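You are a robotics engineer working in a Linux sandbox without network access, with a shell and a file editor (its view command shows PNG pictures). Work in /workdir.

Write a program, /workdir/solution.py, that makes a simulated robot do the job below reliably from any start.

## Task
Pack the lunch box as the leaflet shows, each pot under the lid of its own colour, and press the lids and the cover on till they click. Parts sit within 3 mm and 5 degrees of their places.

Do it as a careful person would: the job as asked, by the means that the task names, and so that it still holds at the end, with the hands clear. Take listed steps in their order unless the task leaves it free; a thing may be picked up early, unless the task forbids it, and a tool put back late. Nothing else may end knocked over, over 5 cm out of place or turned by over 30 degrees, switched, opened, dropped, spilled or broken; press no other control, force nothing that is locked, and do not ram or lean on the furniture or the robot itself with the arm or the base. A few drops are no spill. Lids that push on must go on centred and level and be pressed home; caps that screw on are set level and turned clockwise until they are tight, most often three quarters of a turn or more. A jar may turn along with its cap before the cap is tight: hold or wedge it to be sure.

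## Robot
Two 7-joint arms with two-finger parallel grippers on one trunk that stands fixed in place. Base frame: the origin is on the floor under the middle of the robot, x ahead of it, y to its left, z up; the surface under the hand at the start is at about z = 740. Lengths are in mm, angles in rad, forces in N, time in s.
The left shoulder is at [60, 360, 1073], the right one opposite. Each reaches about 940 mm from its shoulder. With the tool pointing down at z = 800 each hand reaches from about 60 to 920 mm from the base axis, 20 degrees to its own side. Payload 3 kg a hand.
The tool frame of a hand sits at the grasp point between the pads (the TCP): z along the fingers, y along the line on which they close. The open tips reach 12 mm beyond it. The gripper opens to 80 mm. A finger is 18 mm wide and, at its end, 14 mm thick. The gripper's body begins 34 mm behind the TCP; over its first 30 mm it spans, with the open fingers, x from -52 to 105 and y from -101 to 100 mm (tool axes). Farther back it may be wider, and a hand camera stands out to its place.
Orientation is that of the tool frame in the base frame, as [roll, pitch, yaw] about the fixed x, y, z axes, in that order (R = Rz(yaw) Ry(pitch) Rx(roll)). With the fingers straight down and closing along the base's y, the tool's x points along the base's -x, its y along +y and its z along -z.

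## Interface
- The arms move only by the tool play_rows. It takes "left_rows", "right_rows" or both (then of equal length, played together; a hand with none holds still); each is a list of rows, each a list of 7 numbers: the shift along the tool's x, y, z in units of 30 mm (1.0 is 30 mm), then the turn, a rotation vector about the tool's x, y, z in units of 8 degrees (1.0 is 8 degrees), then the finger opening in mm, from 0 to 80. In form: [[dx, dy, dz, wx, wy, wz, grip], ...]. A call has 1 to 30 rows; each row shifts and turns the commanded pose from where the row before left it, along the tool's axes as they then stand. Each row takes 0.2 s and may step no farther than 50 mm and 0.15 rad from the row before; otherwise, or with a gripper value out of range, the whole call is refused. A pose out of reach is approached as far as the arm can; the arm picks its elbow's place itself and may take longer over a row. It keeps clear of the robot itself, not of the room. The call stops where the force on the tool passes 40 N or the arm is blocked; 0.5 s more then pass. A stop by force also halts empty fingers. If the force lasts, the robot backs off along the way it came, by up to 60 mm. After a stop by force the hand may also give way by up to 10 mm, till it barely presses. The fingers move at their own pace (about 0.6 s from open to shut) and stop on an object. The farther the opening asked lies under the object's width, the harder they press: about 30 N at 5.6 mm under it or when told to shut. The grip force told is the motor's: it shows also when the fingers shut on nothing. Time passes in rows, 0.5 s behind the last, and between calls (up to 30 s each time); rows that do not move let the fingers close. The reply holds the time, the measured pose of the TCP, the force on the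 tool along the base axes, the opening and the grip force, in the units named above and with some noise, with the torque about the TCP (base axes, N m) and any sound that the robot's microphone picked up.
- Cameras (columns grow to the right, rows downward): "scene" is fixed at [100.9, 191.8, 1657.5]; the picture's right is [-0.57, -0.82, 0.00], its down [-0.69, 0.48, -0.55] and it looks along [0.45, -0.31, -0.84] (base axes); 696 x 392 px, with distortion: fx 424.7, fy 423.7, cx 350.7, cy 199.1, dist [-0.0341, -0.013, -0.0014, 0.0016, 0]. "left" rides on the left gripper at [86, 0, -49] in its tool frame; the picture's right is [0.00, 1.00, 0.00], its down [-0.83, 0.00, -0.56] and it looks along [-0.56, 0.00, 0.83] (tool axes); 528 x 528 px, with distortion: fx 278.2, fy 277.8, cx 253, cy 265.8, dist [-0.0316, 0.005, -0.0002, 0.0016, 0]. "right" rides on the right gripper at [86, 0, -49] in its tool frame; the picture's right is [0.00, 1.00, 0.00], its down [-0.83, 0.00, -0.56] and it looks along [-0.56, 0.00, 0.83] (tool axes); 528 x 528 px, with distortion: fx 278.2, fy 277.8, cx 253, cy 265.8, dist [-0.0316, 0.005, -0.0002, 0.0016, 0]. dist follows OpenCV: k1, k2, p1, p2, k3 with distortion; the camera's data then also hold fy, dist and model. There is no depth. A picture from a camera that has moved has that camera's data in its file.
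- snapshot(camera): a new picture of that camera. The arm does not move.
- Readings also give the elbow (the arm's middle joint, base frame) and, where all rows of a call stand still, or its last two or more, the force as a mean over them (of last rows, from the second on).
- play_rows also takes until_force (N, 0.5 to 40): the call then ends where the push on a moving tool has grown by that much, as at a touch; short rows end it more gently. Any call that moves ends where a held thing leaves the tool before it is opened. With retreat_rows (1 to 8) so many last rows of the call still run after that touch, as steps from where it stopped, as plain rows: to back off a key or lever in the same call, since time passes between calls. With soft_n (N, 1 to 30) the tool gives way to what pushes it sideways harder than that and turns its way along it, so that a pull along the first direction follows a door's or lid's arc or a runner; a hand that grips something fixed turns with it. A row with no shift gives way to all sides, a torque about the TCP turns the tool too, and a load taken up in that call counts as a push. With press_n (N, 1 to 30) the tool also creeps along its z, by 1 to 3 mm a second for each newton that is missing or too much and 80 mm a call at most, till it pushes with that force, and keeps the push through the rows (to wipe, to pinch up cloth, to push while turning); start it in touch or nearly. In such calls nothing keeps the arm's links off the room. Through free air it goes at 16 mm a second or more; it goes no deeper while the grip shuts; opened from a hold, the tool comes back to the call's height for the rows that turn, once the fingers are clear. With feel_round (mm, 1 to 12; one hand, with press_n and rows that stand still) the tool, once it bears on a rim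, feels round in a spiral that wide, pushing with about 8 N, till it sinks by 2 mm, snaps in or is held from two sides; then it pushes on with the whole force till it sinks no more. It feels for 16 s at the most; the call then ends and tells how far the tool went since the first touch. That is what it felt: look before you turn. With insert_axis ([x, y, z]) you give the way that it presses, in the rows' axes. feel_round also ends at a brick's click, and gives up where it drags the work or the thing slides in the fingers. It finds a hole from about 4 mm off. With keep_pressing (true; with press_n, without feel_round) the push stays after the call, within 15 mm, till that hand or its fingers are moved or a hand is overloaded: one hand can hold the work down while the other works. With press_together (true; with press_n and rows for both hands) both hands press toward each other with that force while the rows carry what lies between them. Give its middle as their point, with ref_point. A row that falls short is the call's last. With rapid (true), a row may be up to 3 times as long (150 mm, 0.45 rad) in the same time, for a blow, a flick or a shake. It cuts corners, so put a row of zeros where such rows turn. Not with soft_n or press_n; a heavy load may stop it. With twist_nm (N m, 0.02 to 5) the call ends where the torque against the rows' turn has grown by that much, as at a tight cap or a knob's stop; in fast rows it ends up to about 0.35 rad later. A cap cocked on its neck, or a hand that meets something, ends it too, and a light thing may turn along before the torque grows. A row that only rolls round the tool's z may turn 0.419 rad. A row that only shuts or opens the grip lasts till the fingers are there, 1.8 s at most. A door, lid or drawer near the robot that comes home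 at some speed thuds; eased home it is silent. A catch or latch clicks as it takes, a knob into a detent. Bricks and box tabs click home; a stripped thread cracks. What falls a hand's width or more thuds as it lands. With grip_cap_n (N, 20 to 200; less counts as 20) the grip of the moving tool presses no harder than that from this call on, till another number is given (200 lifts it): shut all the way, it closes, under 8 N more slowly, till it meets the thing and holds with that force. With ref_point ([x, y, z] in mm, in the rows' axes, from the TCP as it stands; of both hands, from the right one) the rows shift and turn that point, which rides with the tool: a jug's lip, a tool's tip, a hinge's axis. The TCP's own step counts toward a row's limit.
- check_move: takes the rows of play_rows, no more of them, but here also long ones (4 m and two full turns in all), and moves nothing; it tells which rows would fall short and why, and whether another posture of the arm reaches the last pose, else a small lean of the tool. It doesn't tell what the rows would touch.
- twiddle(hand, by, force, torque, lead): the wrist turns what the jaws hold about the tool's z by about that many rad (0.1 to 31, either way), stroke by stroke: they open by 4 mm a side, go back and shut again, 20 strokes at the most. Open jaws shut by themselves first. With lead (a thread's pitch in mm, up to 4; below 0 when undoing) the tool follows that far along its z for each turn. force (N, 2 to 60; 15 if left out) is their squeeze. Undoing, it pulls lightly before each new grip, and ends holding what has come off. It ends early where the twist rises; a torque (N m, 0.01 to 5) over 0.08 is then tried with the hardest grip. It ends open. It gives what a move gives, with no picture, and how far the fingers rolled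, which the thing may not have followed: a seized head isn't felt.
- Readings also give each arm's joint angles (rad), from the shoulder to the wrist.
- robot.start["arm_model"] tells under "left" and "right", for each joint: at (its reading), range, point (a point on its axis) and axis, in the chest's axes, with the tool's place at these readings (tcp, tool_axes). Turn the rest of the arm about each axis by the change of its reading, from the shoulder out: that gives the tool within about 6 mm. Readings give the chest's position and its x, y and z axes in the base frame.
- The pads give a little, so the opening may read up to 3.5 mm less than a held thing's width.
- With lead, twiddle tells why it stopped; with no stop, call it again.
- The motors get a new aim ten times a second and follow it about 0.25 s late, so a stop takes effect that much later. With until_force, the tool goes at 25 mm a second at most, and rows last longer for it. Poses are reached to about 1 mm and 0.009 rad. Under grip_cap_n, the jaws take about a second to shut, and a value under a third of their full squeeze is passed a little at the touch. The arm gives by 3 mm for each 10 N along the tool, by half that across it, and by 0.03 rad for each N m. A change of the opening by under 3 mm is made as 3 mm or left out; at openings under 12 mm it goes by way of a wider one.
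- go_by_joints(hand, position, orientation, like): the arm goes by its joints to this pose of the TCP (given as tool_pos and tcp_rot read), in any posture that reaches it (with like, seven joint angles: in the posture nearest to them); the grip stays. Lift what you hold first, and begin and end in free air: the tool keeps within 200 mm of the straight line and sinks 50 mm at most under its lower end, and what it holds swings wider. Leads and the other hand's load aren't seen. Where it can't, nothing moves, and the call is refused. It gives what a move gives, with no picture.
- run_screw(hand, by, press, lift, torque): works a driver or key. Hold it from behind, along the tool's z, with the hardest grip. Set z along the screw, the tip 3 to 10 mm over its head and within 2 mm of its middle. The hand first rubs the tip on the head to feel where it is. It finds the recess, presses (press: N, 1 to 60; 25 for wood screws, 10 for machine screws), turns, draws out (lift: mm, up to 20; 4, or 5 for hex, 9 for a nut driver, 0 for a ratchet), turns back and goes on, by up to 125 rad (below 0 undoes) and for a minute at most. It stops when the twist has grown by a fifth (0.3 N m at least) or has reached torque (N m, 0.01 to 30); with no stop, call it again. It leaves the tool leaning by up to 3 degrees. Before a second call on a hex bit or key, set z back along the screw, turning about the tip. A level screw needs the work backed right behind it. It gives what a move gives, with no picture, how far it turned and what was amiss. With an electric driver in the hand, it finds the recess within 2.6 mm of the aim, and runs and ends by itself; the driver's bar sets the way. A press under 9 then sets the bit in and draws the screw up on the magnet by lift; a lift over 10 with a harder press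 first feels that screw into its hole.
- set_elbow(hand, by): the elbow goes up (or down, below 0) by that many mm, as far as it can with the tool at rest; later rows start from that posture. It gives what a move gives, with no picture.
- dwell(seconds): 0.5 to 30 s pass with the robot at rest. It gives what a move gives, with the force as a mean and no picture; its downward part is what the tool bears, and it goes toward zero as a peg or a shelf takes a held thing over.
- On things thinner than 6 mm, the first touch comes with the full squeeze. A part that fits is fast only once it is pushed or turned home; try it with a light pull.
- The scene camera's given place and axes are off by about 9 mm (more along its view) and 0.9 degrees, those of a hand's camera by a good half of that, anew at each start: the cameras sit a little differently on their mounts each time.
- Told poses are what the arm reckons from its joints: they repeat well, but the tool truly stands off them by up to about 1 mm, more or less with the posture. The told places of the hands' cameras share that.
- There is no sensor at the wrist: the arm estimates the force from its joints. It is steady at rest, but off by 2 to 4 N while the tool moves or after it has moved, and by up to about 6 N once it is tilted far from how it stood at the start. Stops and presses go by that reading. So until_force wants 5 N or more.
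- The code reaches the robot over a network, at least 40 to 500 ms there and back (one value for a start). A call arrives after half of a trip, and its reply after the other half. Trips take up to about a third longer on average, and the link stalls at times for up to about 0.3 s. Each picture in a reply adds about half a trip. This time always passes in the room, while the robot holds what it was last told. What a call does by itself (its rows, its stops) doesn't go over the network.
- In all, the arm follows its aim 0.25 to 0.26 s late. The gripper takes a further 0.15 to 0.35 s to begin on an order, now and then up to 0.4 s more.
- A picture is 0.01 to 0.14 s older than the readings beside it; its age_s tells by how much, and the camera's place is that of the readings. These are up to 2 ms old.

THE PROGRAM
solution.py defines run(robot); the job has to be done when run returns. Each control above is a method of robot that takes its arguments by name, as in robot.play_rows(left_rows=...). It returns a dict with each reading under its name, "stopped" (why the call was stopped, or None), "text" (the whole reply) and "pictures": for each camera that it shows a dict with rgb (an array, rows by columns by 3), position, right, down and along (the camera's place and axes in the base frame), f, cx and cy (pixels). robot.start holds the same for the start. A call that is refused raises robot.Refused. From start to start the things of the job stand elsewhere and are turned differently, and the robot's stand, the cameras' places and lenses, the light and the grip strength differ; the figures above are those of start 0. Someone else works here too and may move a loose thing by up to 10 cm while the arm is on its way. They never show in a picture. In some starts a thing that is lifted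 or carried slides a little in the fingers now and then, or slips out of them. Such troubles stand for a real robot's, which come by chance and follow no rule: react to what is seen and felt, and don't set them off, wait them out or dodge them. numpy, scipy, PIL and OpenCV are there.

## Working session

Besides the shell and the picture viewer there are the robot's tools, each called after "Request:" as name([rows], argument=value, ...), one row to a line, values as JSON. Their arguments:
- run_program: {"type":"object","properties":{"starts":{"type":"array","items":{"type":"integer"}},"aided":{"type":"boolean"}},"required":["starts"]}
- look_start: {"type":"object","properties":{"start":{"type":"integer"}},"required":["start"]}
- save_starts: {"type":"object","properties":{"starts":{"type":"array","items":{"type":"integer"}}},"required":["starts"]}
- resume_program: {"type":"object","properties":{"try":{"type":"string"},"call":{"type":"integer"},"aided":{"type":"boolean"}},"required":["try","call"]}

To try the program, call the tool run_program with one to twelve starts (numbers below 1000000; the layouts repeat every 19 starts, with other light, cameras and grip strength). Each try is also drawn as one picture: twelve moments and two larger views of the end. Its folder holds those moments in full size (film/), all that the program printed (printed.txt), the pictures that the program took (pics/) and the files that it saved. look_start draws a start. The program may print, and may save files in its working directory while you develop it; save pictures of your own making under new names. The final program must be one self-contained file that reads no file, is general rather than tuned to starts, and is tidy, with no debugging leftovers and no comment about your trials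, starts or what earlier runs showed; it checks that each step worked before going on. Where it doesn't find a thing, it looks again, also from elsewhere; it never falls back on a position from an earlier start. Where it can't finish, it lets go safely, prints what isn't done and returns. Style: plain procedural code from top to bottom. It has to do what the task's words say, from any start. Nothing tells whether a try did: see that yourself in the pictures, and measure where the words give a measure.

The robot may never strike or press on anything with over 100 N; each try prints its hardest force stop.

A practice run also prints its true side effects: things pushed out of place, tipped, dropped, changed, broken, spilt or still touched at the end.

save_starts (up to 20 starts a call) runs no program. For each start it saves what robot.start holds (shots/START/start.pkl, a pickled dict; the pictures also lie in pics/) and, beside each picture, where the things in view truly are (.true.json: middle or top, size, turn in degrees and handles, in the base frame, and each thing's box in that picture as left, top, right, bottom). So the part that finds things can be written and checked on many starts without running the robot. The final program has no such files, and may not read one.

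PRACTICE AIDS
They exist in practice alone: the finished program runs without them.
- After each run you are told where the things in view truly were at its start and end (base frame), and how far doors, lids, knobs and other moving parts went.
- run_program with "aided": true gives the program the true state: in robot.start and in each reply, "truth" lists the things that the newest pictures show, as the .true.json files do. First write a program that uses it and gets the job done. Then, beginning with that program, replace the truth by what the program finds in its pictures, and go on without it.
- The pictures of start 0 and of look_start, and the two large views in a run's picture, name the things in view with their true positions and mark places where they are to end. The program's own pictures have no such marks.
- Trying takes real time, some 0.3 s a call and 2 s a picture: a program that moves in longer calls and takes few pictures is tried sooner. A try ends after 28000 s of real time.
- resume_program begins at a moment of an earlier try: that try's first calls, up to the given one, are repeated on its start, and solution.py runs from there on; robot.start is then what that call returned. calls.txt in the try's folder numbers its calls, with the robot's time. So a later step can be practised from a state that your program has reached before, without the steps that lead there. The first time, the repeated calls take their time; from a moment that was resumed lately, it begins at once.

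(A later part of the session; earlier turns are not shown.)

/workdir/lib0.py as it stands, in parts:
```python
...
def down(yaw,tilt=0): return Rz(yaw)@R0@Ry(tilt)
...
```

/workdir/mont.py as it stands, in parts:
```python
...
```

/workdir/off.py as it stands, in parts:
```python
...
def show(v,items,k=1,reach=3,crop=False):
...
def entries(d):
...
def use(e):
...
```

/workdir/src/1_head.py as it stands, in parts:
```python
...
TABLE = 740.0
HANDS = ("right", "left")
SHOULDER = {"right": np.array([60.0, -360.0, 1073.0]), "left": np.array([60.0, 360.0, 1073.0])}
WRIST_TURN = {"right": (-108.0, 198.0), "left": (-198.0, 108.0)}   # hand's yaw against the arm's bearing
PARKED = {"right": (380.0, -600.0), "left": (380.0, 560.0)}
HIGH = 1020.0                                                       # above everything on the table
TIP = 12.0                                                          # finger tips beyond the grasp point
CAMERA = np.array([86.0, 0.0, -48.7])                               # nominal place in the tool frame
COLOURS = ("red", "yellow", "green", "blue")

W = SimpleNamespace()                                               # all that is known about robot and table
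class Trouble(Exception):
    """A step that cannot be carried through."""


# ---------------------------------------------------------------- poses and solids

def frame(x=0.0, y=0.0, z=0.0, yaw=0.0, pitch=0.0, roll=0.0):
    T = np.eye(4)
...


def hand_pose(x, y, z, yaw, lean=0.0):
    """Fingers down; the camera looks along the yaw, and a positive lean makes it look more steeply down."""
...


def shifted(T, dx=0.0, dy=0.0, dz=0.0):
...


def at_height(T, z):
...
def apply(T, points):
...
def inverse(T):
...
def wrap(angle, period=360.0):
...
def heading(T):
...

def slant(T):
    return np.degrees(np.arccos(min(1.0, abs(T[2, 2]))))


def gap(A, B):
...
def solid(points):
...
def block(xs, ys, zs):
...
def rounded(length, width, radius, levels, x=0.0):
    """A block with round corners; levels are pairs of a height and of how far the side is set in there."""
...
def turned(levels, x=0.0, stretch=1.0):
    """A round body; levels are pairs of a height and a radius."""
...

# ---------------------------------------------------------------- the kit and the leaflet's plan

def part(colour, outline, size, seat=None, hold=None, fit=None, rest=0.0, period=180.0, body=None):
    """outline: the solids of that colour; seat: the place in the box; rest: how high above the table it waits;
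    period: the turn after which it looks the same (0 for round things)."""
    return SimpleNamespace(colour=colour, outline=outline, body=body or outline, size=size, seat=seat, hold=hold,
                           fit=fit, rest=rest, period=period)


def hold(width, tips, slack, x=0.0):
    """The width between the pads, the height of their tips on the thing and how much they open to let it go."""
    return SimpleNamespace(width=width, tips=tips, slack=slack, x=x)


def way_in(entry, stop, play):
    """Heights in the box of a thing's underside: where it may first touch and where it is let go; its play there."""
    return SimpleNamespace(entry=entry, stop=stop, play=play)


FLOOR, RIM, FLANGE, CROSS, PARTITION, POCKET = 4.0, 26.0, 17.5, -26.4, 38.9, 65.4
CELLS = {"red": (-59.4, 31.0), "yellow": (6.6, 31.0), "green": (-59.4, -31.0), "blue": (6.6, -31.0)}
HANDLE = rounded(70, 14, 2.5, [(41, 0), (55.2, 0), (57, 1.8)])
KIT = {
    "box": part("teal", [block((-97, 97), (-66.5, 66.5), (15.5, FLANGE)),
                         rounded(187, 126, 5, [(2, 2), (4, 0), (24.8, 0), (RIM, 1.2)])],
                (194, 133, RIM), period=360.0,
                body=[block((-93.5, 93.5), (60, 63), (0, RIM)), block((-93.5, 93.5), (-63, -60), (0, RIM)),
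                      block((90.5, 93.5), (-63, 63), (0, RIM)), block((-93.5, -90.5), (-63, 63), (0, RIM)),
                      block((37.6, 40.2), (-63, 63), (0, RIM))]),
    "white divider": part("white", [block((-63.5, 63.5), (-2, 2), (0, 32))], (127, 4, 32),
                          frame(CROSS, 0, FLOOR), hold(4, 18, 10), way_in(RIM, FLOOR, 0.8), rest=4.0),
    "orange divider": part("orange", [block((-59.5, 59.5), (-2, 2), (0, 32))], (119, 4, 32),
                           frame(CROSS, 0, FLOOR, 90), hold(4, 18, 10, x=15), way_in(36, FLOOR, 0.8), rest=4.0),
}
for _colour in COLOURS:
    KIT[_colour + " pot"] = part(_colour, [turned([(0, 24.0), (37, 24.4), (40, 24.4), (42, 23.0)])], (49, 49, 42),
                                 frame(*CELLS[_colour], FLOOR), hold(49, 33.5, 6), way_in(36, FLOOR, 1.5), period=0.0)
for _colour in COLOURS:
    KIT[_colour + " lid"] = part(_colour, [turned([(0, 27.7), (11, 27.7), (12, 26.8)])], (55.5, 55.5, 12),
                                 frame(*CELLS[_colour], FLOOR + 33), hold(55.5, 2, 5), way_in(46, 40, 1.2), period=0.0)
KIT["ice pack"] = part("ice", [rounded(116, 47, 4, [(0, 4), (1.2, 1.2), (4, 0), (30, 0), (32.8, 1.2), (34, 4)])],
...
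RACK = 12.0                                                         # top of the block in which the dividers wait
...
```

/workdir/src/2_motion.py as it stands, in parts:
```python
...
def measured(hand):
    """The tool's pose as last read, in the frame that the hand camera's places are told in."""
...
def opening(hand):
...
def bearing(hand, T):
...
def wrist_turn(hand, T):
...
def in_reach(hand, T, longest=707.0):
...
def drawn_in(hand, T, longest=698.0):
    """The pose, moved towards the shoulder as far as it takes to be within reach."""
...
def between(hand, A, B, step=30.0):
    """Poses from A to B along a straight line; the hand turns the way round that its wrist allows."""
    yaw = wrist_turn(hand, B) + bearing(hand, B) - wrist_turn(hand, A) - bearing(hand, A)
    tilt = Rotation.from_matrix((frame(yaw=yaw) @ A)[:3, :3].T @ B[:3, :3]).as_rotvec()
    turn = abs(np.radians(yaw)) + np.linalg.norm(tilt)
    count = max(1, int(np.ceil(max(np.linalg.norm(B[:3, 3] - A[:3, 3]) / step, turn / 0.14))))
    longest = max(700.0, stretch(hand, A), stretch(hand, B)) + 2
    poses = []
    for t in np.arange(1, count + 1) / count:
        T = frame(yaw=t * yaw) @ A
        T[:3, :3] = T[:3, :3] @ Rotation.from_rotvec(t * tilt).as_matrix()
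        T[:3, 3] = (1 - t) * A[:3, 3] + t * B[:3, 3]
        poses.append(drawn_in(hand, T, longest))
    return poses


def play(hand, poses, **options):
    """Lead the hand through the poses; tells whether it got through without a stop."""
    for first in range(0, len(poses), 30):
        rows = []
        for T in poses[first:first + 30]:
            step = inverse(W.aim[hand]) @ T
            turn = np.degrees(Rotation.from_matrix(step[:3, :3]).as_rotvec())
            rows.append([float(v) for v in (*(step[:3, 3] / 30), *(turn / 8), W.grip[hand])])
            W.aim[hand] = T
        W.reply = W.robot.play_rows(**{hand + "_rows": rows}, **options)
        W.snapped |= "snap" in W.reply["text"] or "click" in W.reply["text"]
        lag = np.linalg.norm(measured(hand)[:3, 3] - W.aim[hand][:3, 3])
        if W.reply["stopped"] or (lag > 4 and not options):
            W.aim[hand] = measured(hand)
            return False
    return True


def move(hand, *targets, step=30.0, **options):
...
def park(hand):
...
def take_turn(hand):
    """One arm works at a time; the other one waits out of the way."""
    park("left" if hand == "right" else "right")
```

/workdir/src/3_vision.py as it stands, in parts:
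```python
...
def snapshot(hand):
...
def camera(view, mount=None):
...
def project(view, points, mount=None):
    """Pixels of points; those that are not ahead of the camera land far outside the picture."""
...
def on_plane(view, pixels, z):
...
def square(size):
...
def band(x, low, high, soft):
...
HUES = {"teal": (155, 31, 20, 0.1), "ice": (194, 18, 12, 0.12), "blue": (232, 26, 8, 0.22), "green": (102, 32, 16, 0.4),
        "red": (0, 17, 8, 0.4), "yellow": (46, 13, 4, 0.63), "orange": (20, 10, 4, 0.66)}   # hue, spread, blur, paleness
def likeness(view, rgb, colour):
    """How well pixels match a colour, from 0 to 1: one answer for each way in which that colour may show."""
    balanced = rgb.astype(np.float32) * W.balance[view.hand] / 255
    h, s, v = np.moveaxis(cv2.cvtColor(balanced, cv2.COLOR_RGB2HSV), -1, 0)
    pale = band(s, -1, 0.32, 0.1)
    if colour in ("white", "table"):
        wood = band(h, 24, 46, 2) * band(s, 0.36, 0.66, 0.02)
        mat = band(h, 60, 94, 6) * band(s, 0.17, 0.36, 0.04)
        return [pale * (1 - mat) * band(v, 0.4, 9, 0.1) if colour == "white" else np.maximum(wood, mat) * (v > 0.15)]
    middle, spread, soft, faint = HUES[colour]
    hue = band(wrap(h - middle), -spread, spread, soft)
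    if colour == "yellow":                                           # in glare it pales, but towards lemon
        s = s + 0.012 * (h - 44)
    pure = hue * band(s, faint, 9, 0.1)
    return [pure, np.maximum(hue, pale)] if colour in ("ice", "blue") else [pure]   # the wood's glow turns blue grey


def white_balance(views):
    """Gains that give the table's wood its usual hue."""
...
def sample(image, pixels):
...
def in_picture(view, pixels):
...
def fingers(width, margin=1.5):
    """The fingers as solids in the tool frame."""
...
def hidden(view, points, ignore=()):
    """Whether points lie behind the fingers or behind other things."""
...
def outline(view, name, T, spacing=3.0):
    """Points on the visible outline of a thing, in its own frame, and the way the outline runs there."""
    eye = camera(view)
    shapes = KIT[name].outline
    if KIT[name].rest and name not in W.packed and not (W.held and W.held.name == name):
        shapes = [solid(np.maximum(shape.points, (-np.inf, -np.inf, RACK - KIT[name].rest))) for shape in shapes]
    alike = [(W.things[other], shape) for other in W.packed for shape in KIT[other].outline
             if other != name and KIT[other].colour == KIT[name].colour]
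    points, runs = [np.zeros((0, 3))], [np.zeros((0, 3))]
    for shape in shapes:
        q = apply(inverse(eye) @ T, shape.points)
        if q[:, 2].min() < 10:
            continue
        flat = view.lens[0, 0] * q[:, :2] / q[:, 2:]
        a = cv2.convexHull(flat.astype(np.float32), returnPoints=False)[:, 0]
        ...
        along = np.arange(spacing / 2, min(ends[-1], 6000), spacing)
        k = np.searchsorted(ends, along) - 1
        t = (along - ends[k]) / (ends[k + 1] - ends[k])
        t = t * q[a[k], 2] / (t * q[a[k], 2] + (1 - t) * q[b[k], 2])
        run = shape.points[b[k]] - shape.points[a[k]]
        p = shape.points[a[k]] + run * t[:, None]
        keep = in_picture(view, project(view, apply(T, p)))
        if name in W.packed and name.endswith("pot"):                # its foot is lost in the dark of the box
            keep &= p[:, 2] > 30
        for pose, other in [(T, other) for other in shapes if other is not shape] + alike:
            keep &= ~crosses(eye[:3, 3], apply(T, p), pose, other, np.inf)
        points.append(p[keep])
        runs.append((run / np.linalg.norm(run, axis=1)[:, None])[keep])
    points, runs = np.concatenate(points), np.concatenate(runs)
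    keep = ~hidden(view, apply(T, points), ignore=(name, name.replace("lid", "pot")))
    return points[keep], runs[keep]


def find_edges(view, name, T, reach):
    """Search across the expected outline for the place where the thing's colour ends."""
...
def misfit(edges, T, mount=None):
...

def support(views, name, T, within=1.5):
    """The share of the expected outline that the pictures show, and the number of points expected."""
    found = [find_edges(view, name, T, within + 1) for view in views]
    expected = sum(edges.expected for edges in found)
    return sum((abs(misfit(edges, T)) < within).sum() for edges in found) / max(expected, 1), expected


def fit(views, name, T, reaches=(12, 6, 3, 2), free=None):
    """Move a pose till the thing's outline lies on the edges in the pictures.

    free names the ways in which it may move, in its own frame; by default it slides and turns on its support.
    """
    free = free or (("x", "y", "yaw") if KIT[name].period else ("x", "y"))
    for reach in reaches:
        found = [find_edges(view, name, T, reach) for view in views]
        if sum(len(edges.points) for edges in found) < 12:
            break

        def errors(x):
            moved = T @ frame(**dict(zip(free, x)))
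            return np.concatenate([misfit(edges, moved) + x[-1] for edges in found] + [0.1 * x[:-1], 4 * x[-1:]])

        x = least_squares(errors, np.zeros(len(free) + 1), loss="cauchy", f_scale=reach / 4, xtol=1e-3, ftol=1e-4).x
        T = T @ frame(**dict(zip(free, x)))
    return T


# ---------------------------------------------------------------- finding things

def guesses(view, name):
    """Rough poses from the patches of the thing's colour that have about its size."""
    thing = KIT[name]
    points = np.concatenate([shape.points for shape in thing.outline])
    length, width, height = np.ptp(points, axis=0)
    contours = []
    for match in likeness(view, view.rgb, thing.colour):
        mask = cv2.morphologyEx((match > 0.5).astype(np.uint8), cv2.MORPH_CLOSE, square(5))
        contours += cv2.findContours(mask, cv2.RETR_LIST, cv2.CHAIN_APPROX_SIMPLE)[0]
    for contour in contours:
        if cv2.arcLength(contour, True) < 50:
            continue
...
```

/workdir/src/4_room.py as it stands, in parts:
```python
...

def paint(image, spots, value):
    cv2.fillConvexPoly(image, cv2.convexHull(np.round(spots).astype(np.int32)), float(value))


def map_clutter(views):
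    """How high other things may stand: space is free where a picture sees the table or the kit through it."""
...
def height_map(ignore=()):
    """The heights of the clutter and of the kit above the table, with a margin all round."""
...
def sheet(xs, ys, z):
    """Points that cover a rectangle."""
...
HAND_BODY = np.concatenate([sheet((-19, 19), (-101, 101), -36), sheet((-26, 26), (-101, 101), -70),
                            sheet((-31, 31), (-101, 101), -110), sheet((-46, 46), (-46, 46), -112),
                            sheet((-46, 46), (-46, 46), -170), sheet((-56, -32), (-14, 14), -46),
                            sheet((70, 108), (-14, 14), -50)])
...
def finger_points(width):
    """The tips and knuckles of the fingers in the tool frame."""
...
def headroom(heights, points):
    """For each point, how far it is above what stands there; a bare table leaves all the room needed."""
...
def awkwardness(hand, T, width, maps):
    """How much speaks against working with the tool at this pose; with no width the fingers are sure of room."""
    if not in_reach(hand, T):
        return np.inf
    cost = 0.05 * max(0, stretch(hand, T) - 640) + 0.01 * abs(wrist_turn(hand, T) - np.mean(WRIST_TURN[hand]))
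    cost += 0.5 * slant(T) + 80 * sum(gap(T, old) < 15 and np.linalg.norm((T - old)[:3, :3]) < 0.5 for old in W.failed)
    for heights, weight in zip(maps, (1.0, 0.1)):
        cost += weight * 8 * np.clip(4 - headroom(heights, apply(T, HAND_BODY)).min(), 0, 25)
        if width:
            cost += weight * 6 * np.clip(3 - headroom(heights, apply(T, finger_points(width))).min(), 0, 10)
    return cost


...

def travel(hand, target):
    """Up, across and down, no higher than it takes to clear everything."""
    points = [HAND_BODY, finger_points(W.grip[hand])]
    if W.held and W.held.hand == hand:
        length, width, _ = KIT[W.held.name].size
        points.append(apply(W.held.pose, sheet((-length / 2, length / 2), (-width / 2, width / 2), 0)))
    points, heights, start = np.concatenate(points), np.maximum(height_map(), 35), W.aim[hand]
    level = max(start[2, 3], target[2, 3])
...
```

View /workdir/view/a.png

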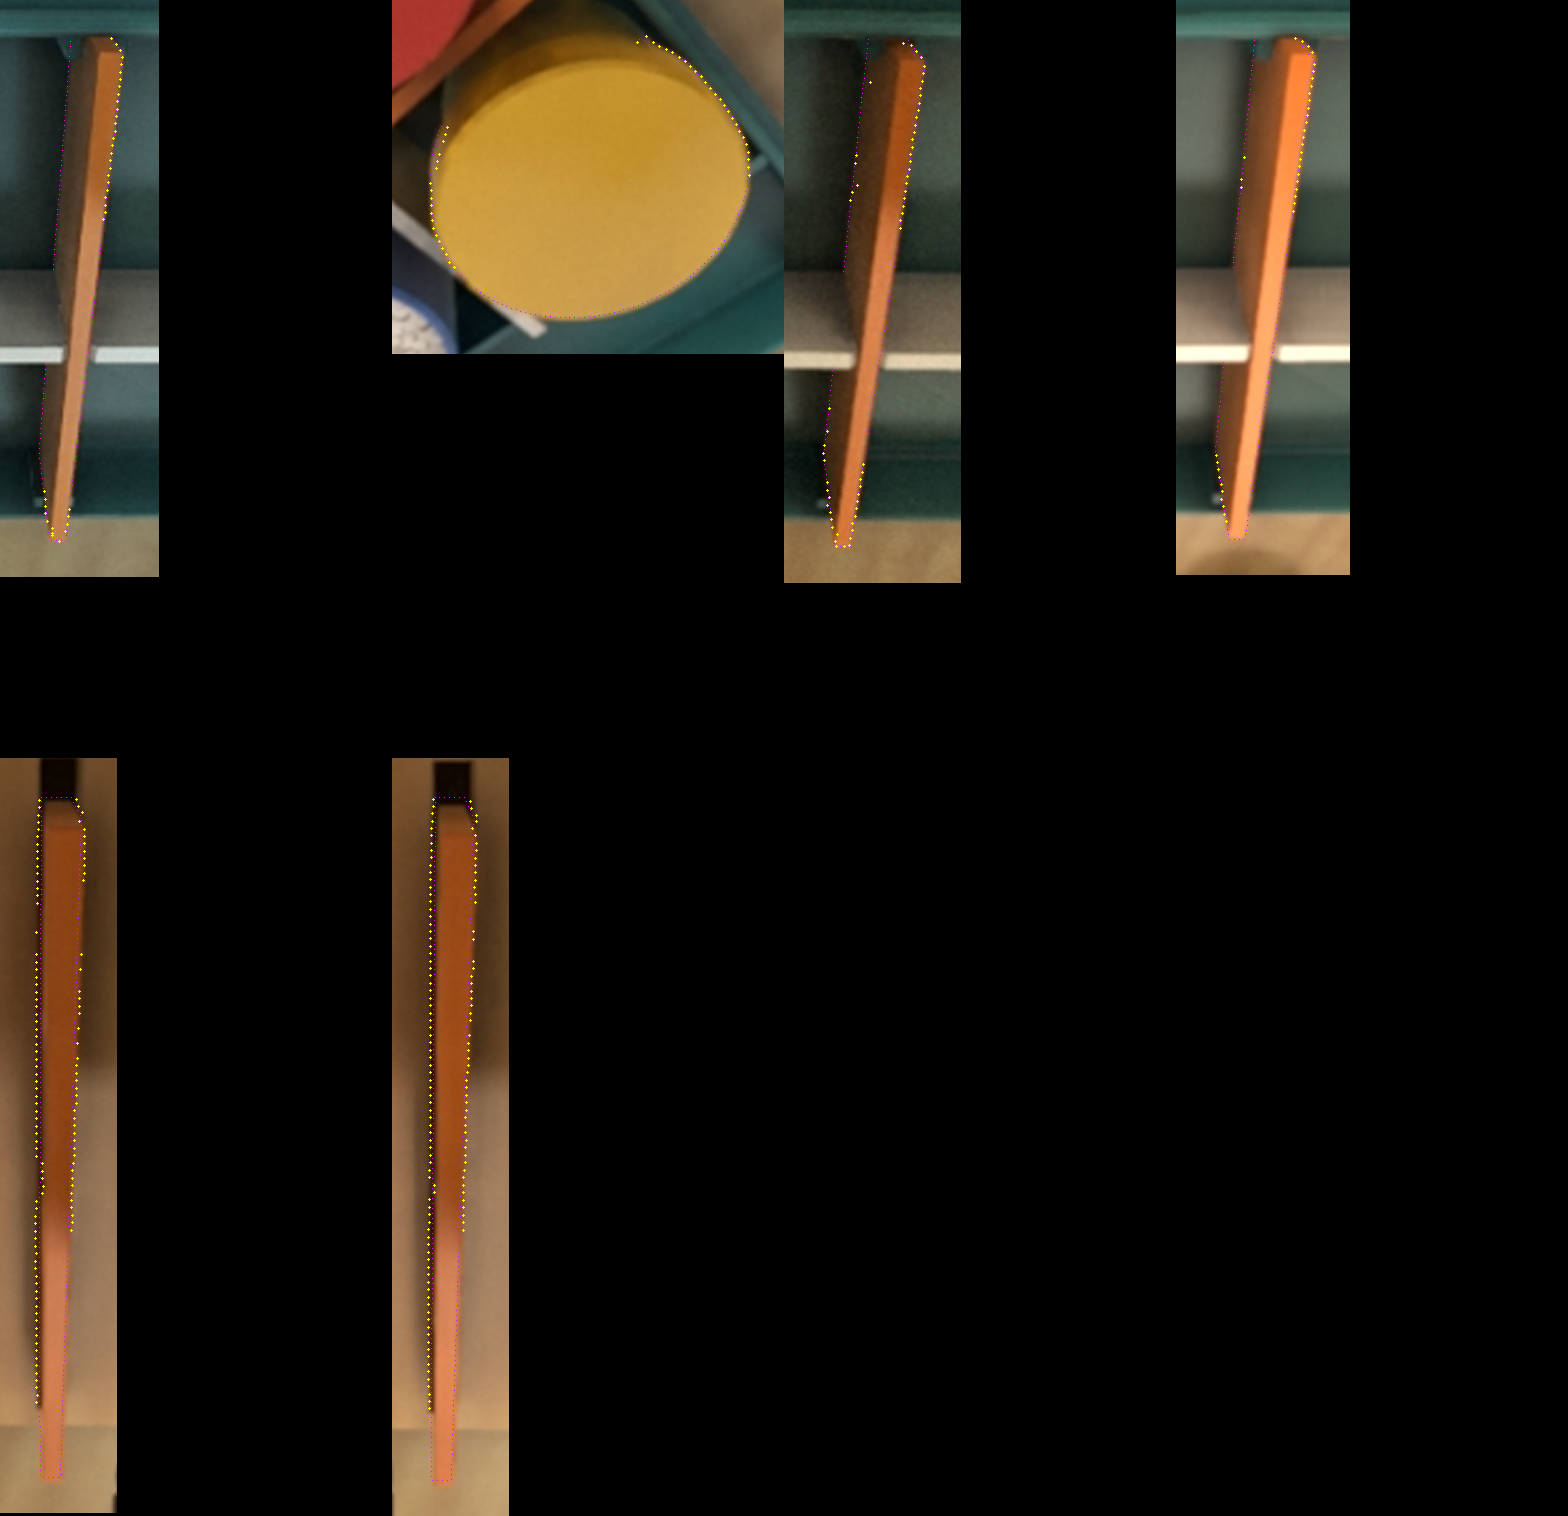

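```bash
cd /workdir && cat > t25.py <<'EOF'
from off import *
def hsv(v,P):
    px=project(v,P); c=sample(cv2.GaussianBlur(v.rgb,(3,3),0).astype(np.float32),px[None])*W.balance[v.hand]/255
    return cv2.cvtColor(c,cv2.COLOR_RGB2HSV)[0]
O=[];Y=[];Wd=[];R=[]
for k in (20,24,26,28,29,31,32,33,37):
    L=entries(f'runs/020_start{k}')
    for i,e in enumerate(L[21:]):
        v=use(e)
        for n,out,P in (('orange divider',O,[(x,0,32) for x in range(-55,56,10)]),('yellow lid',Y,[(x,y,12) for x in(-18,0,18) for y in (-15,0,15)])):
            if n in W.things and W.things[n][2,3]>700:
                p=apply(W.things[n],P); ok=in_picture(v,project(v,p))&~hidden(v,p,(n,'yellow pot'))&(np.linalg.norm(p-camera(v)[:3,3],axis=1)<190)
                if ok.any() and (e['tag'].endswith('look_at_box') and n in W.packed[-1:] or e['tag'].endswith('approach>approach') and gap(v.tool,W.things[n])<20): out+=list(hsv(v,p[ok]))
        if i%5==0:
            h=cv2.cvtColor(cv2.GaussianBlur(v.rgb,(3,3),0)[:300:9,::9].astype(np.float32)*W.balance[v.hand]/255,cv2.COLOR_RGB2HSV).reshape(-1,3); Wd+=list(h[(h[:,0]>22)&(h[:,0]<48)&(h[:,1]>.3)&(h[:,1]<.66)])
        if e['tag'].endswith('approach>approach') and W.packed==['white divider'] and gap(v.tool,W.things['orange divider'])<20: R+=list(hsv(v,apply(W.things['orange divider'],[(x,y,9) for x in range(-55,56,10) for y in (-8,8)])))
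for n,a in (('orange',O),('yellow',Y),('wood',Wd),('rack',R)):
    a=np.array(a); print(n,len(a)); print(np.percentile(a,[2,10,50,90,98],axis=0).T)
    if n in('orange','yellow'): print(' pale', np.percentile(a[a[:,1]<.7],[2,10,50,90,98],axis=0).T.tolist() if 0 else np.percentile(a[a[:,1]<.7],[2,10,50,90,98],axis=0).T)
EOF
python3 t25.py
```

```text
orange 228
[[21.9  22.75 24.55 25.89 29.61]
 [ 0.57  0.62  0.78  0.84  0.86]
 [ 0.57  0.64  0.8   0.94  0.95]]
 pale [[21.54 22.15 23.32 29.2  29.9 ]
 [ 0.56  0.59  0.64  0.68  0.7 ]
 [ 0.72  0.77  0.84  0.94  0.95]]
yellow 225
[[36.19 39.06 41.25 42.88 49.99]
 [ 0.63  0.67  0.76  0.82  0.84]
 [ 0.48  0.62  0.77  0.94  0.98]]
 pale [[35.42 38.85 39.77 46.37 49.11]
 [ 0.5   0.63  0.67  0.69  0.7 ]
 [ 0.54  0.65  0.8   0.94  0.94]]
wood 150311
[[31.45 33.54 35.49 37.57 38.91]
 [ 0.34  0.41  0.47  0.53  0.58]
 [ 0.26  0.37  0.54  0.69  0.79]]
rack 240
[[27.49 28.41 29.88 31.21 31.95]
 [ 0.4   0.43  0.52  0.6   0.63]
 [ 0.37  0.4   0.56  0.66  0.81]]
```

```bash
cd /workdir && rm -rf src_v2 && cp -r src src_v2 && python3 - <<'EOF'
import re
def sub(path, old, new, count=1):
    s=open(path).read(); assert old in s, (path, old); open(path,'w').write(s.replace(old,new,count))
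p='src/1_head.py'
s=open(p).read()
s=s[:s.index('# ---------------------------------------------------------------- the kit')]+'''# ---------------------------------------------------------------- the kit and the leaflet's plan

def part(colour, outline, size, seat=None, hold=None, fit=None, rest=0.0, period=180.0, body=None, marks=()):
    """outline: the solids of that colour; seat: the place in the box; rest: how high above the table it waits;
    period: the turn after which it looks the same (0 for round things); marks: what tells its way up."""
    body = body or outline
    return SimpleNamespace(colour=colour, outline=outline, body=body, size=size, seat=seat, hold=hold, fit=fit,
                           rest=rest, period=period, marks=marks,
                           corners=np.concatenate([shape.points for shape in body]))


def hold(width, tips, slack, x=0.0):
    """The width between the pads, the height of their tips on the thing and how much they open to let it go."""
    return SimpleNamespace(width=width, tips=tips, slack=slack, x=x)


def way_in(entry, stop, short, play):
    """Heights in the box of a thing's underside: where it may first touch and where it is let go.
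    short: how far above that it still counts as in; play: its room to the sides."""
    return SimpleNamespace(entry=entry, stop=stop, short=short, play=play)


def slot(z):
    """Lines across a divider's slot, each with the direction in which it faces."""
    return [(np.linspace((-9, 0, z + dz), (9, 0, z + dz), 24), (0, side, 0)) for dz in (-3, 0, 3) for side in (-1, 1)]


def spokes(inner, outer, z, facing):
    """Lines across the food in a pot or the inner edge of a lid."""
    return [(apply(frame(yaw=turn), np.linspace((inner, 0, z), (outer, 0, z), 24)), (0, 0, facing))
            for turn in range(0, 360, 30)]


FLOOR, RIM, FLANGE, CROSS, PARTITION, POCKET = 4.0, 26.0, 17.5, -26.4, 38.9, 65.4
CELLS = {"red": (-59.4, 31.0), "yellow": (6.6, 31.0), "green": (-59.4, -31.0), "blue": (6.6, -31.0)}
HANDLE = rounded(70, 14, 2.5, [(41, 0), (55.2, 0), (57, 1.8)])
KIT = {
    "box": part("teal", [block((-97, 97), (-66.5, 66.5), (15.5, FLANGE)),
                         rounded(187, 126, 5, [(2, 2), (4, 0), (24.8, 0), (RIM, 1.2)])], (194, 133, RIM), period=360.0,
                body=[block((-93.5, 93.5), (60, 63), (0, RIM)), block((-93.5, 93.5), (-63, -60), (0, RIM)),
                      block((90.5, 93.5), (-63, 63), (0, RIM)), block((-93.5, -90.5), (-63, 63), (0, RIM)),
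                      block((37.6, 40.2), (-63, 63), (0, RIM)), block((-92, 92), (-62, 62), (0, FLOOR - 1))]),
    "rack": part("wood", [block((-72, 72), (-34, 34), (0, 12))], (144, 68, 12)),
    "white divider": part("white", [block((-63.5, 63.5), (-2, 2), (0, 32))], (127, 4, 32), frame(CROSS, 0, FLOOR),
                          hold(4, 18, 10), way_in(RIM, FLOOR, 12, 0.8), rest=4.0, marks=slot(25)),
    "orange divider": part("orange", [block((-59.5, 59.5), (-2, 2), (0, 32))], (119, 4, 32), frame(CROSS, 0, FLOOR, 90),
                           hold(4, 18, 10, x=15), way_in(36, FLOOR, 12, 0.8), rest=4.0, marks=slot(7)),
}
for _colour in COLOURS:
    KIT[_colour + " pot"] = part(_colour, [turned([(0, 23.3), (1.3, 24.5), (40, 24.5), (42, 23.0)])], (49, 49, 42),
                                 frame(*CELLS[_colour], FLOOR), hold(49, 33.5, 6), way_in(36, FLOOR, 12, 1.5),
                                 period=0.0, marks=spokes(0, 17, 41, 1))
for _colour in COLOURS:
    KIT[_colour + " lid"] = part(_colour, [turned([(0, 27.8), (11, 27.8), (12, 26.9)])], (55.5, 55.5, 12),
                                 frame(*CELLS[_colour], FLOOR + 33), hold(55.5, 2, 5), way_in(46, 40, 2.5, 1.2),
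                                 period=0.0, marks=spokes(17, 25.5, 0, -1))
KIT["ice pack"] = part("ice", [rounded(116.4, 47.4, 4, [(0, 4), (1.2, 1.2), (4, 0), (30, 0), (32.8, 1.2), (34, 4)])],
                       (116, 47, 34), frame(POCKET, 0, FLOOR, 90), hold(47, 27, 3), way_in(RIM, 11, 6, 1.2))
KIT["spoon"] = part("white", [rounded(66, 12, 2, [(0, 1.2), (1.2, 0), (10.8, 0), (12, 1.2)], x=-17),
                              turned([(2.5, 8), (5, 11.5), (10, 14.5)], x=31, stretch=1.3)], (100, 29, 12),
                    frame(POCKET, 0, FLOOR + 28, 90), hold(12, 6.5, 6, x=-3), way_in(38, 32, 4.5, 1.2), period=360.0)
KIT["cover"] = part("teal", [HANDLE], (194, 133, 57), frame(0, 0, FLANGE), hold(14, 44, 14), way_in(RIM, 21, 2.5, 1.0),
                    body=[HANDLE, block((-97, 97), (-66.5, 66.5), (0, 41))])
STEPS = [name for name, thing in KIT.items() if thing.hold]


def middle(name, T):
    """The middle of the coloured part of a thing."""
    points = np.concatenate([shape.points for shape in KIT[name].outline])
    return apply(T, (points.min(0) + points.max(0)) / 2)


def lowest(name, T):
    return apply(T, KIT[name].corners)[:, 2].min()


def on_table(name, T):
    return shifted(T, dz=TABLE - lowest(name, T))
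'''
open(p,'w').write(s)
sub(p,'''    """A step that cannot be carried through."""
''','''    """A step that cannot be carried through."""


class Slipped(Exception):
    """The held thing has left the fingers."""
''')
sub(p,'''def slant(T):
    return np.degrees(np.arccos(min(1.0, abs(T[2, 2]))))
''','''def tilt(T):
    """How far a thing is from upright."""
    return np.degrees(np.arccos(np.clip(T[2, 2], -1, 1)))


def slant(T):
    """How far a tool is from pointing straight down."""
    return 180 - tilt(T)


def swung(T, axis, towards, spare=0.0):
    """The pose, turned about its origin the shortest way till an axis is within `spare` of a direction."""
    normal = np.cross(axis, towards)
    angle = np.arctan2(np.linalg.norm(normal), axis @ towards) - np.radians(spare)
    turn = np.eye(4)
    turn[:3, :3] = Rotation.from_rotvec(normal / (np.linalg.norm(normal) + 1e-12) * max(angle, 0.0)).as_matrix()
    return frame(*T[:3, 3]) @ turn @ frame(*-T[:3, 3]) @ T


def plumb(T, spare=0.0):
    return swung(T, T[:3, 2], -UP, spare)
''')
sub(p,'''COLOURS = ("red"''','''UP = np.array([0.0, 0.0, 1.0])
COLOURS = ("red"''')
sub(p,'''HANDS = ("right", "left")
''','''HANDS = ("right", "left")
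OTHER = {"right": "left", "left": "right"}
''')

p='src/2_motion.py'
sub(p,'''    yaw = wrist_turn(hand, B) + bearing(hand, B) - wrist_turn(hand, A) - bearing(hand, A)
    tilt = Rotation.from_matrix((frame(yaw=yaw) @ A)[:3, :3].T @ B[:3, :3]).as_rotvec()
    turn = abs(np.radians(yaw)) + np.linalg.norm(tilt)
''','''    yaw = wrist_turn(hand, plumb(B)) + bearing(hand, B) - wrist_turn(hand, plumb(A)) - bearing(hand, A)
    lean = Rotation.from_matrix((frame(yaw=yaw) @ A)[:3, :3].T @ B[:3, :3]).as_rotvec()
    turn = abs(np.radians(yaw)) + np.linalg.norm(lean)
''')
sub(p,'Rotation.from_rotvec(t * tilt)','Rotation.from_rotvec(t * lean)')
sub(p,'''        lag = np.linalg.norm(measured(hand)[:3, 3] - W.aim[hand][:3, 3])
        if W.reply["stopped"] or (lag > 4 and not options):
            W.aim[hand] = measured(hand)
            return False
''','''        stopped = W.reply["stopped"] or np.linalg.norm(measured(hand)[:3, 3] - W.aim[hand][:3, 3]) > 12
        if stopped:
            W.aim[hand] = measured(hand)
        if W.held and opening(W.held.hand) < W.held.width - 3:
            raise Slipped
        if stopped:
            return False
''')
sub(p,'''    park("left" if hand == "right" else "right")''','''    park(OTHER[hand])''')

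p='src/3_vision.py'
sub(p,'''        s = s + 0.012 * (h - 44)
    pure = hue * band(s, faint, 9, 0.1)
''','''        s = s + 0.012 * (h - 44)
    pure = hue * band(s, faint, 9, 0.1)
    if colour in ("yellow", "orange"):
        return [match * band(v, 0.14, 9, 0.06) for match in (pure, hue * band(s, faint - 0.12, 9, 0.1))]
''')
sub(p,'''    middle, spread, soft, faint = HUES[colour]
    hue = band(wrap(h - middle)''','''    usual, spread, soft, faint = HUES[colour]
    hue = band(wrap(h - usual)''')
sub(p,'''    if KIT[name].rest and name not in W.packed and not (W.held and W.held.name == name):
        shapes = [solid(np.maximum(shape.points, (-np.inf, -np.inf, RACK - KIT[name].rest))) for shape in shapes]
''','')
sub(p,'''            keep &= p[:, 2] > 30
''','''            keep &= p[:, 2] > 30
        if KIT[name].rest and tilt(T) < 5:                           # and so is a divider's, there or in the rack
            keep &= apply(T, p)[:, 2] > TABLE + 16
''')
s=open(p).read()
s=s[:s.index('def support(')]+'''def support(views, name, T, within=1.5):
    """The share of the expected outline that the pictures show, and the number of points expected."""
    shown = expected = 0
    for view in views:
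        limit = within * max(1.0, 140 / np.linalg.norm(middle(name, T) - camera(view)[:3, 3]))
        edges = find_edges(view, name, T, limit + 1)
        shown, expected = shown + (abs(misfit(edges, T)) < limit).sum(), expected + edges.expected
    return shown / max(expected, 1), expected


def belief(views, name, T, within=2.0):
    """How well the pictures bear out a pose; a few points count for less than many."""
    share, expected = support(views, name, T, within)
    return share * expected / (expected + 60)


SLIDING, FLOATING = ("x", "y", "yaw"), ("x", "y", "z", "yaw", "pitch", "roll")


def fit(views, name, T, reaches=(12, 6, 3, 2), free=SLIDING):
    """Move a pose, in the ways that are free, till the thing's outline lies on the edges in the pictures."""
    free = [way for way in free if way != "yaw" or KIT[name].period or tilt(T) > 5]
    for reach in reaches:
        found, pivot = [find_edges(view, name, T, reach) for view in views], frame(*middle(name, T))
        if sum(len(edges.points) for edges in found) < 12:
            break

        def moved(x):
            return pivot @ frame(**dict(zip(free, x))) @ inverse(pivot) @ T

        def errors(x):
            pose = moved(x)
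            return np.concatenate([misfit(edges, pose) + x[-1] for edges in found] + [0.1 * x[:-1], 4 * x[-1:]])

        T = moved(least_squares(errors, np.zeros(len(free) + 1), loss="cauchy", f_scale=reach / 4, xtol=1e-3,
                                ftol=1e-4).x)
    return T


# ---------------------------------------------------------------- finding things

def paint(image, spots, value):
    cv2.fillConvexPoly(image, cv2.convexHull(np.round(spots).astype(np.int32)), float(value))


def patches(view, name):
    """The borders of the patches of a thing's colour, with and without other things of that colour."""
    known, borders = np.zeros(view.rgb.shape[:2], np.uint8), {}
    for other, T in W.things.items():
        if other != name and KIT[other].colour == KIT[name].colour:
            paint(known, project(view, apply(T, KIT[other].corners)), 1)
    for match in likeness(view, view.rgb, KIT[name].colour):
        for mask in (match > 0.5, (match > 0.5) & (cv2.dilate(known, square(5)) == 0)):
            mask = cv2.morphologyEx(mask.astype(np.uint8), cv2.MORPH_CLOSE, square(5))
            for border in cv2.findContours(mask, cv2.RETR_LIST, cv2.CHAIN_APPROX_SIMPLE)[0]:
                if cv2.arcLength(border, True) > 50:
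                    borders[tuple(np.array(cv2.boundingRect(border)) // 3)] = border[:, 0].astype(float)
    return list(borders.values())


def footprint(view, border, level):
    """The middle, length, width and turn of a patch that lies at some height."""
    (x, y), (a, b), yaw = cv2.minAreaRect(on_plane(view, border, level)[:, :2].astype(np.float32))
    return (x, y, a, b, yaw) if a > b else (x, y, b, a, yaw + 90)


def extent(name):
    return np.ptp(np.concatenate([shape.points for shape in KIT[name].outline]), axis=0)


def guesses(view, name):
    """Rough upright poses from the patches that have about the thing's size."""
    (length, width, height), z = extent(name), TABLE + KIT[name].rest
    for border in patches(view, name):
        x, y, a, b, yaw = footprint(view, border, middle(name, frame(z=z))[2])
        if 0.7 * length < a < 1.15 * length + 1.5 * height and 0.6 * width < b < 1.15 * width + 1.5 * height:
            for flip in ((0, 180) if name == "spoon" else (0,)):
                yield frame(x, y, z, yaw + flip)


def detect(views, name):
    """The pose of a thing upright on the table that the pictures bear out best, or None."""
    found, period = [], KIT[name].period or 1
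    for view in views:
        for T in guesses(view, name):
            if not any(gap(T, old) < 5 and abs(wrap(heading(T) - heading(old), period)) < 5 for old in found):
                T = fit([view], name, T, (12, 6, 3))
                if support([view], name, T)[0] > 0.45:
                    found.append(fit(views, name, T, (5, 3)))
    best = max(found, key=lambda T: belief(views, name, T), default=None)
    return best if found and belief(views, name, best) > 0.36 else None


# ---------------------------------------------------------------- finding things that have fallen

COMPASS = np.array([(np.cos(a), np.sin(a)) for a in np.radians(range(0, 360, 30))]).T


def sightings(views, name):
    """Sets of patches, one to a picture, whose sight lines meet, each with the point where they do."""
    size, found = np.linalg.norm(extent(name)), {}
    borders = [[border for border in patches(view, name)
                if 0.4 * size < footprint(view, border, TABLE + 25)[2] < 1.5 * size] for view in views]
    showing = [(view, seen, np.array([(border.min(0) + border.max(0)) / 2 for border in seen]))
               for view, seen in zip(views, borders) if seen]
    for view, _, centres in showing:
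        for centre in centres:
            line = np.concatenate([on_plane(view, centre, TABLE + z) for z in range(0, 100, 4)])
            misses = [np.linalg.norm(project(other, line)[:, None] - others, axis=2) for other, _, others in showing]
            k = np.argmin(sum(np.minimum(miss.min(1), 25) for miss in misses))
            picks = tuple((i, miss[k].argmin()) for i, miss in enumerate(misses) if miss[k].min() < 25)
            if len(picks) > 1:
                found[picks] = line[k], [(showing[i][0], showing[i][1][j]) for i, j in picks]
    return sorted(found.values(), key=lambda sighting: -len(sighting[1]))[:10]


def fallen_guesses(views, name):
    """Rough poses, any way up, in which the thing would fill its patches."""
    points, centred = np.concatenate([shape.points for shape in KIT[name].outline]), frame(*-middle(name, np.eye(4)))
    for point, patch_set in sightings(views, name):
        def errors(x, turn):
            placed = apply(frame(*(point + x[:3]), *x[3:]) @ turn, points)
            return np.concatenate([(project(view, placed) @ COMPASS).max(0) - (border @ COMPASS).max(0)
                                   for view, border in patch_set] + [0.02 * x])

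        for roll in (0,) if name in ("cover", "spoon") else (0, 45, 90, -45):
            turn = min((frame(yaw=yaw, roll=roll) @ centred for yaw in range(0, 360, 15)),
                       key=lambda turn: abs(errors(np.zeros(6), turn)).sum())
            x = least_squares(errors, np.zeros(6), args=(turn,), loss="soft_l1", max_nfev=25).x
            yield abs(errors(x, turn)).mean(), frame(*(point + x[:3]), *x[3:]) @ turn


def settled(views, name, T):
    """The pose made square where it nearly is, and laid on the table where it nearly lies on it."""
    axis = max((sign * T[:3, k] for k in range(3) for sign in (1, -1)), key=lambda axis: axis[2])
    if axis[2] > np.cos(np.radians(4)):
        level = swung(T, axis, UP)
        T = shifted(level, *(middle(name, T) - middle(name, level)))
    return fit(views, name, on_table(name, T), (4, 2)) if lowest(name, T) < TABLE + 2.5 else T


def locate(views, name, hints=()):
    """The pose of a thing that may lie anyhow, or None; standing as usual has the benefit of the doubt."""
    rough = [T for _, T in sorted(fallen_guesses(views, name), key=lambda guess: guess[0])[:8]]
    fitted = [fit(views, name, T, (10, 5, 3, 2), FLOATING) for T in (*hints, *rough)]
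    rated = [(belief(views, name, T), T) for T in fitted if TABLE - 8 < lowest(name, T) < TABLE + 80]
    rating, best = max(rated, key=lambda entry: entry[0], default=(0.0, None))
    upright = detect(views, name)
    if upright is not None and belief(views, name, upright) > rating - 0.08:
        return upright
    return settled(views, name, best) if rating > 0.36 else None


def mark_contrasts(views, name, T):
    """How much the brightness varies along each of a thing's marks that a picture would show."""
    contrasts = []
    for view in views:
        grey = cv2.GaussianBlur(view.rgb.astype(np.float32).mean(2), (3, 3), 0)
        for line, facing in KIT[name].marks:
            points = apply(T, line)
            sight, pixels = camera(view)[:3, 3] - points[0], project(view, points)
            if (T[:3, :3] @ facing @ sight > 0.5 * np.linalg.norm(sight) and in_picture(view, pixels).all()
                    and not hidden(view, points, ignore=(name,)).any()):
                shades = sample(grey, pixels[None])
                contrasts.append(np.ptp(shades) / (shades.max() + 10))
    return np.array(contrasts)


def right_way_up(views, name, T):
    """Of the two poses with the same outline, the one whose marks the pictures show."""
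    poses = sorted((T, T @ frame(z=2 * middle(name, np.eye(4))[2], roll=180)), key=tilt)
    return max(poses, key=lambda pose: (np.minimum(mark_contrasts(views, name, pose), 0.3) - 0.15).sum())


# ---------------------------------------------------------------- calibrating the hand cameras

def find_box(views):
    """The box as the best single picture shows it; a free height takes up the camera's error."""
    poses = [(view, fit([view], "box", T, (14, 8, 4, 2), FLOATING)) for view in views for T in guesses(view, "box")]
    rating, T = max(((belief([view], "box", T), T) for view, T in poses), key=lambda entry: entry[0], default=(0, None))
    return frame(*T[:2, 3], TABLE, heading(T)) if rating > 0.45 else None


def box_way_round(views, T):
    """Of the two ways the box may lie, the one that has its partition where the pictures show it."""
    def contrast(pose):
        total = 0.0
        for view in views:
            lines = np.array([[(PARTITION + dx, y, RIM) for y in range(-50, 51, 5)] for dx in (-3.5, 0, 3.5)])
            pixels = project(view, apply(pose, lines))
            if in_picture(view, pixels).all():
                before, top, after = np.median(sample(view.rgb, pixels)[..., 1], axis=1)
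                total += abs(top - before) + abs(top - after)
        return total
    return max((T, T @ frame(yaw=180)), key=contrast)


def fit_mount(hand, found, T, scale, turning):
    """Fit the camera's seat on the hand, its shift alone or its turn too, together with the box's pose."""
    def changed(x):
        return W.mount[hand] @ frame(*x[:3], *(turning * x[3:6])), T @ frame(x[6], x[7], turning * x[8], x[9])

    def errors(x):
        mount, pose = changed(x)
        return np.concatenate([misfit(edges, pose, mount) + x[10] for edges in found]
                              + [0.1 * x[:3], x[3:6], 4 * x[8:9], 4 * x[10:]])

    x = least_squares(errors, np.zeros(11), loss="soft_l1", f_scale=scale, xtol=1e-4, ftol=1e-5).x
    W.mount[hand], pose = changed(x)
    return pose


def calibrate(hand, far, close, box):
    """Calibrate a hand camera on the box; tells whether the close views agree.

    The last word on the camera's place goes to the views with the fingers straight down, as they are at work.
    """
    W.mount[hand] = np.eye(4)
    loose = [find_edges(view, "box", fit([view], "box", box, (26, 14, 6), FLOATING), 4) for view in close]
    box = fit_mount(hand, loose, box, 2.0, turning=True)
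    for reach in (8, 4, 2, 2):
        box = fit_mount(hand, [find_edges(view, "box", box, reach) for view in far + close], box, reach / 6, True)
    box = at_height(box, TABLE)
    for reach in (3, 2):
        found = [find_edges(view, "box", box, reach) for view in close if slant(view.tool) < 5]
        box = fit_mount(hand, found, box, reach / 6, turning=False)
    W.things["box"] = box
    return all(support([view], "box", box, 2.5)[0] > 0.6 for view in close)
'''
open(p,'w').write(s)

p='src/4_room.py'
sub(p,'''def paint(image, spots, value):
    cv2.fillConvexPoly(image, cv2.convexHull(np.round(spots).astype(np.int32)), float(value))


''','')
sub(p,'''    if not in_reach(hand, T):
        return np.inf
''','''    body = apply(T, HAND_BODY)
    if not in_reach(hand, T) or body[:, 2].min() < TABLE + 2:
        return np.inf
''')
sub(p,"headroom(heights, apply(T, HAND_BODY)).min(), 0, 25)","headroom(heights, body).min(), 0, 25)")
s=open(p).read()
s=s[:s.index('def travel(')]+'''def crowding(name, T, width):
    """How much of the fingers would be inside the table, the clutter or the rest of the kit."""
    finger = np.mgrid[-9:10:3, 0:15:2.8, TIP:-25:-4].reshape(3, -1).T
    finger[:, 1] = width / 2 + finger[:, 1] * (1 + np.maximum(0, -6 - finger[:, 2]) / 30)
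    points = apply(T, np.concatenate([finger, finger * (1, -1, 1)]))
    inside = (points[:, 2] < TABLE - 1) | (headroom(W.clutter, points) < 0)
    for other, pose in W.things.items():
        for shape in KIT[other].body if other != name and gap(pose, T) < 190 else ():
            inside |= (apply(inverse(pose), points) @ shape.faces[:, :3].T + shape.faces[:, 3]).max(1) < 0.3
    return 20 * inside.sum() ** 0.5


def clearance(hand, T, heights):
    """How far the hand and what it holds are above everything, with the tool at this pose."""
    points = [HAND_BODY, finger_points(W.grip[hand])]
    if W.held and W.held.hand == hand:
        length, width, _ = KIT[W.held.name].size
        underside = sheet((-length / 2, length / 2), (-width / 2, width / 2), 0)
        points += [apply(W.held.pose, underside), apply(W.held.pose, KIT[W.held.name].corners)]
    return headroom(heights, apply(T, np.concatenate(points))).min()


def in_the_clear(hand, T):
    """The pose, brought within reach and raised above what stands near it."""
    return drawn_in(hand, shifted(T, dz=np.clip(12 - clearance(hand, drawn_in(hand, T), height_map()), 0, HIGH - T[2, 3])))


def travel(hand, target):
    """Up, across and down, no higher than it takes to clear everything; the last stretch may be felt along."""
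    heights, start = height_map(), W.aim[hand]
    level = max(start[2, 3], target[2, 3])
    for T in between(hand, start, target, 12):
        level = max(level, min(HIGH, T[2, 3] + 22 - clearance(hand, T, np.maximum(heights, 35))))
    legs = [drawn_in(hand, at_height(T, level)) for T in (start, target)]
    doubt = min(8 - clearance(hand, target, heights), level - target[2, 3])
    if doubt <= 0:
        return all(move(hand, T) for T in (*legs, target))
    legs.append(drawn_in(hand, shifted(target, dz=doubt)))
    return all(move(hand, T) for T in legs) and move(hand, target, step=5, until_force=9)
'''
open(p,'w').write(s)
EOF
cat > src/5_looking.py <<'EOF'
# ---------------------------------------------------------------- looking round

SURVEY = {"left": ((540, 200, 25), (740, 400, 15), (760, 200, 15), (760, -30, 15)),          # x, y and lean
          "right": ((520, -700, 25), (540, -450, 25), (760, -450, 15), (760, -170, 15), (540, -130, 25))}
CLOSE = ((-90, 0), (-90, 28), (0, 0), (90, 0), (90, 28), (180, 0))                           # turn and lean
WIDE = ((-70, 12), (20, 12), (110, 12))


def survey(shift=(0, 0)):
    """Pictures of the whole table from above."""
    views = []
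    for hand, spots in SURVEY.items():
        take_turn(hand)
        move(hand, drawn_in(hand, at_height(W.aim[hand], HIGH)))
        for x, y, lean in spots:
            move(hand, drawn_in(hand, hand_pose(x + shift[0], y + shift[1], HIGH, 0, lean)))
            views.append(snapshot(hand))
    return views


def circle(hand, T, height, stations):
    """Pictures of a place from several sides."""
    take_turn(hand)
    W.grip[hand], views = 80.0, []
    for turn, lean in stations:
        yaw = bearing(hand, T) + (turn if hand == "right" else -turn)
        pose = frame(*T[:2, 3], TABLE + height, yaw) @ hand_pose(1.6 * lean, 0, -lean / 3, 0, lean)
        travel(hand, in_the_clear(hand, pose))
        views.append(snapshot(hand))
    return views


def get_bearings():
    """Find the box, calibrate both hand cameras on it, then find the parts and map what else is there."""
    for shift in ((0, 0), (-50, 60), (30, -70), (-80, -40)):
        W.things = {}
        views = survey(shift)
        W.balance = {hand: white_balance([view for view in views if view.hand == hand]) for hand in HANDS}
        box = find_box(views)
        if box is None:
            continue
        W.things["box"] = box
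        W.clutter = map_clutter(views)
        close = {hand: circle(hand, box, 120, CLOSE) for hand in HANDS}
        if all(calibrate(hand, [view for view in views if view.hand == hand], close[hand], box) for hand in HANDS):
            break
    else:
        raise Trouble("the box was not found")
    W.things["box"] = box_way_round(close["right"] + close["left"], W.things["box"])
    for name in STEPS:
        T = detect(views, name)
        if T is not None:
            W.things[name] = T
    dividers = [T for name, T in W.things.items() if KIT[name].rest]
    if len(dividers) == 2:
        W.things["rack"] = frame(*np.mean(dividers, axis=0)[:2, 3], TABLE, heading(dividers[0]))
    W.clutter = map_clutter(views + close["right"] + close["left"])


def note(name, T):
    """Note a new pose of a thing; what is packed goes with the box."""
    if name == "box":
        T = min((T, T @ frame(yaw=180)), key=lambda pose: abs(wrap(heading(pose) - heading(W.things["box"]))))
        for other in W.packed:
            W.things[other] = T @ inverse(W.things["box"]) @ W.things[other]
    W.things[name] = T


def spot(view, name):
    """Correct a thing's pose from one picture; tells whether it is there."""
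    T = fit([view], name, W.things[name])
    share, expected = support([view], name, T)
    if share < 0.5 or expected < 30:
        return False
    note(name, T)
    return True


def search(hand, name):
    """Find a thing that is not where it was: from above its old place, else all over the table, then close by."""
    find, T = detect if name == "box" else locate, None
    old = W.things[name] if name == "box" else W.things.pop(name, None)
    if old is not None:
        T = find(circle(hand, old, 220, WIDE), name)
    for shift in ((0, 0), (-60, 70)):
        if T is None:
            T = find(survey(shift), name)
    if T is None:
        raise Trouble(f"the {name} was not found")
    note(name, T)
    if name != "box":
        hand = min(HANDS, key=lambda hand: np.linalg.norm(T[:3, 3] - SHOULDER[hand]) + 150 * (hand == "left"))
        views = circle(hand, frame(*middle(name, T)), middle(name, T)[2] - TABLE + 100, CLOSE)
        closer = locate(views, name, [T])
        W.things[name] = right_way_up(views, name, T if closer is None else closer)
EOF
```

```text
(no output)
```

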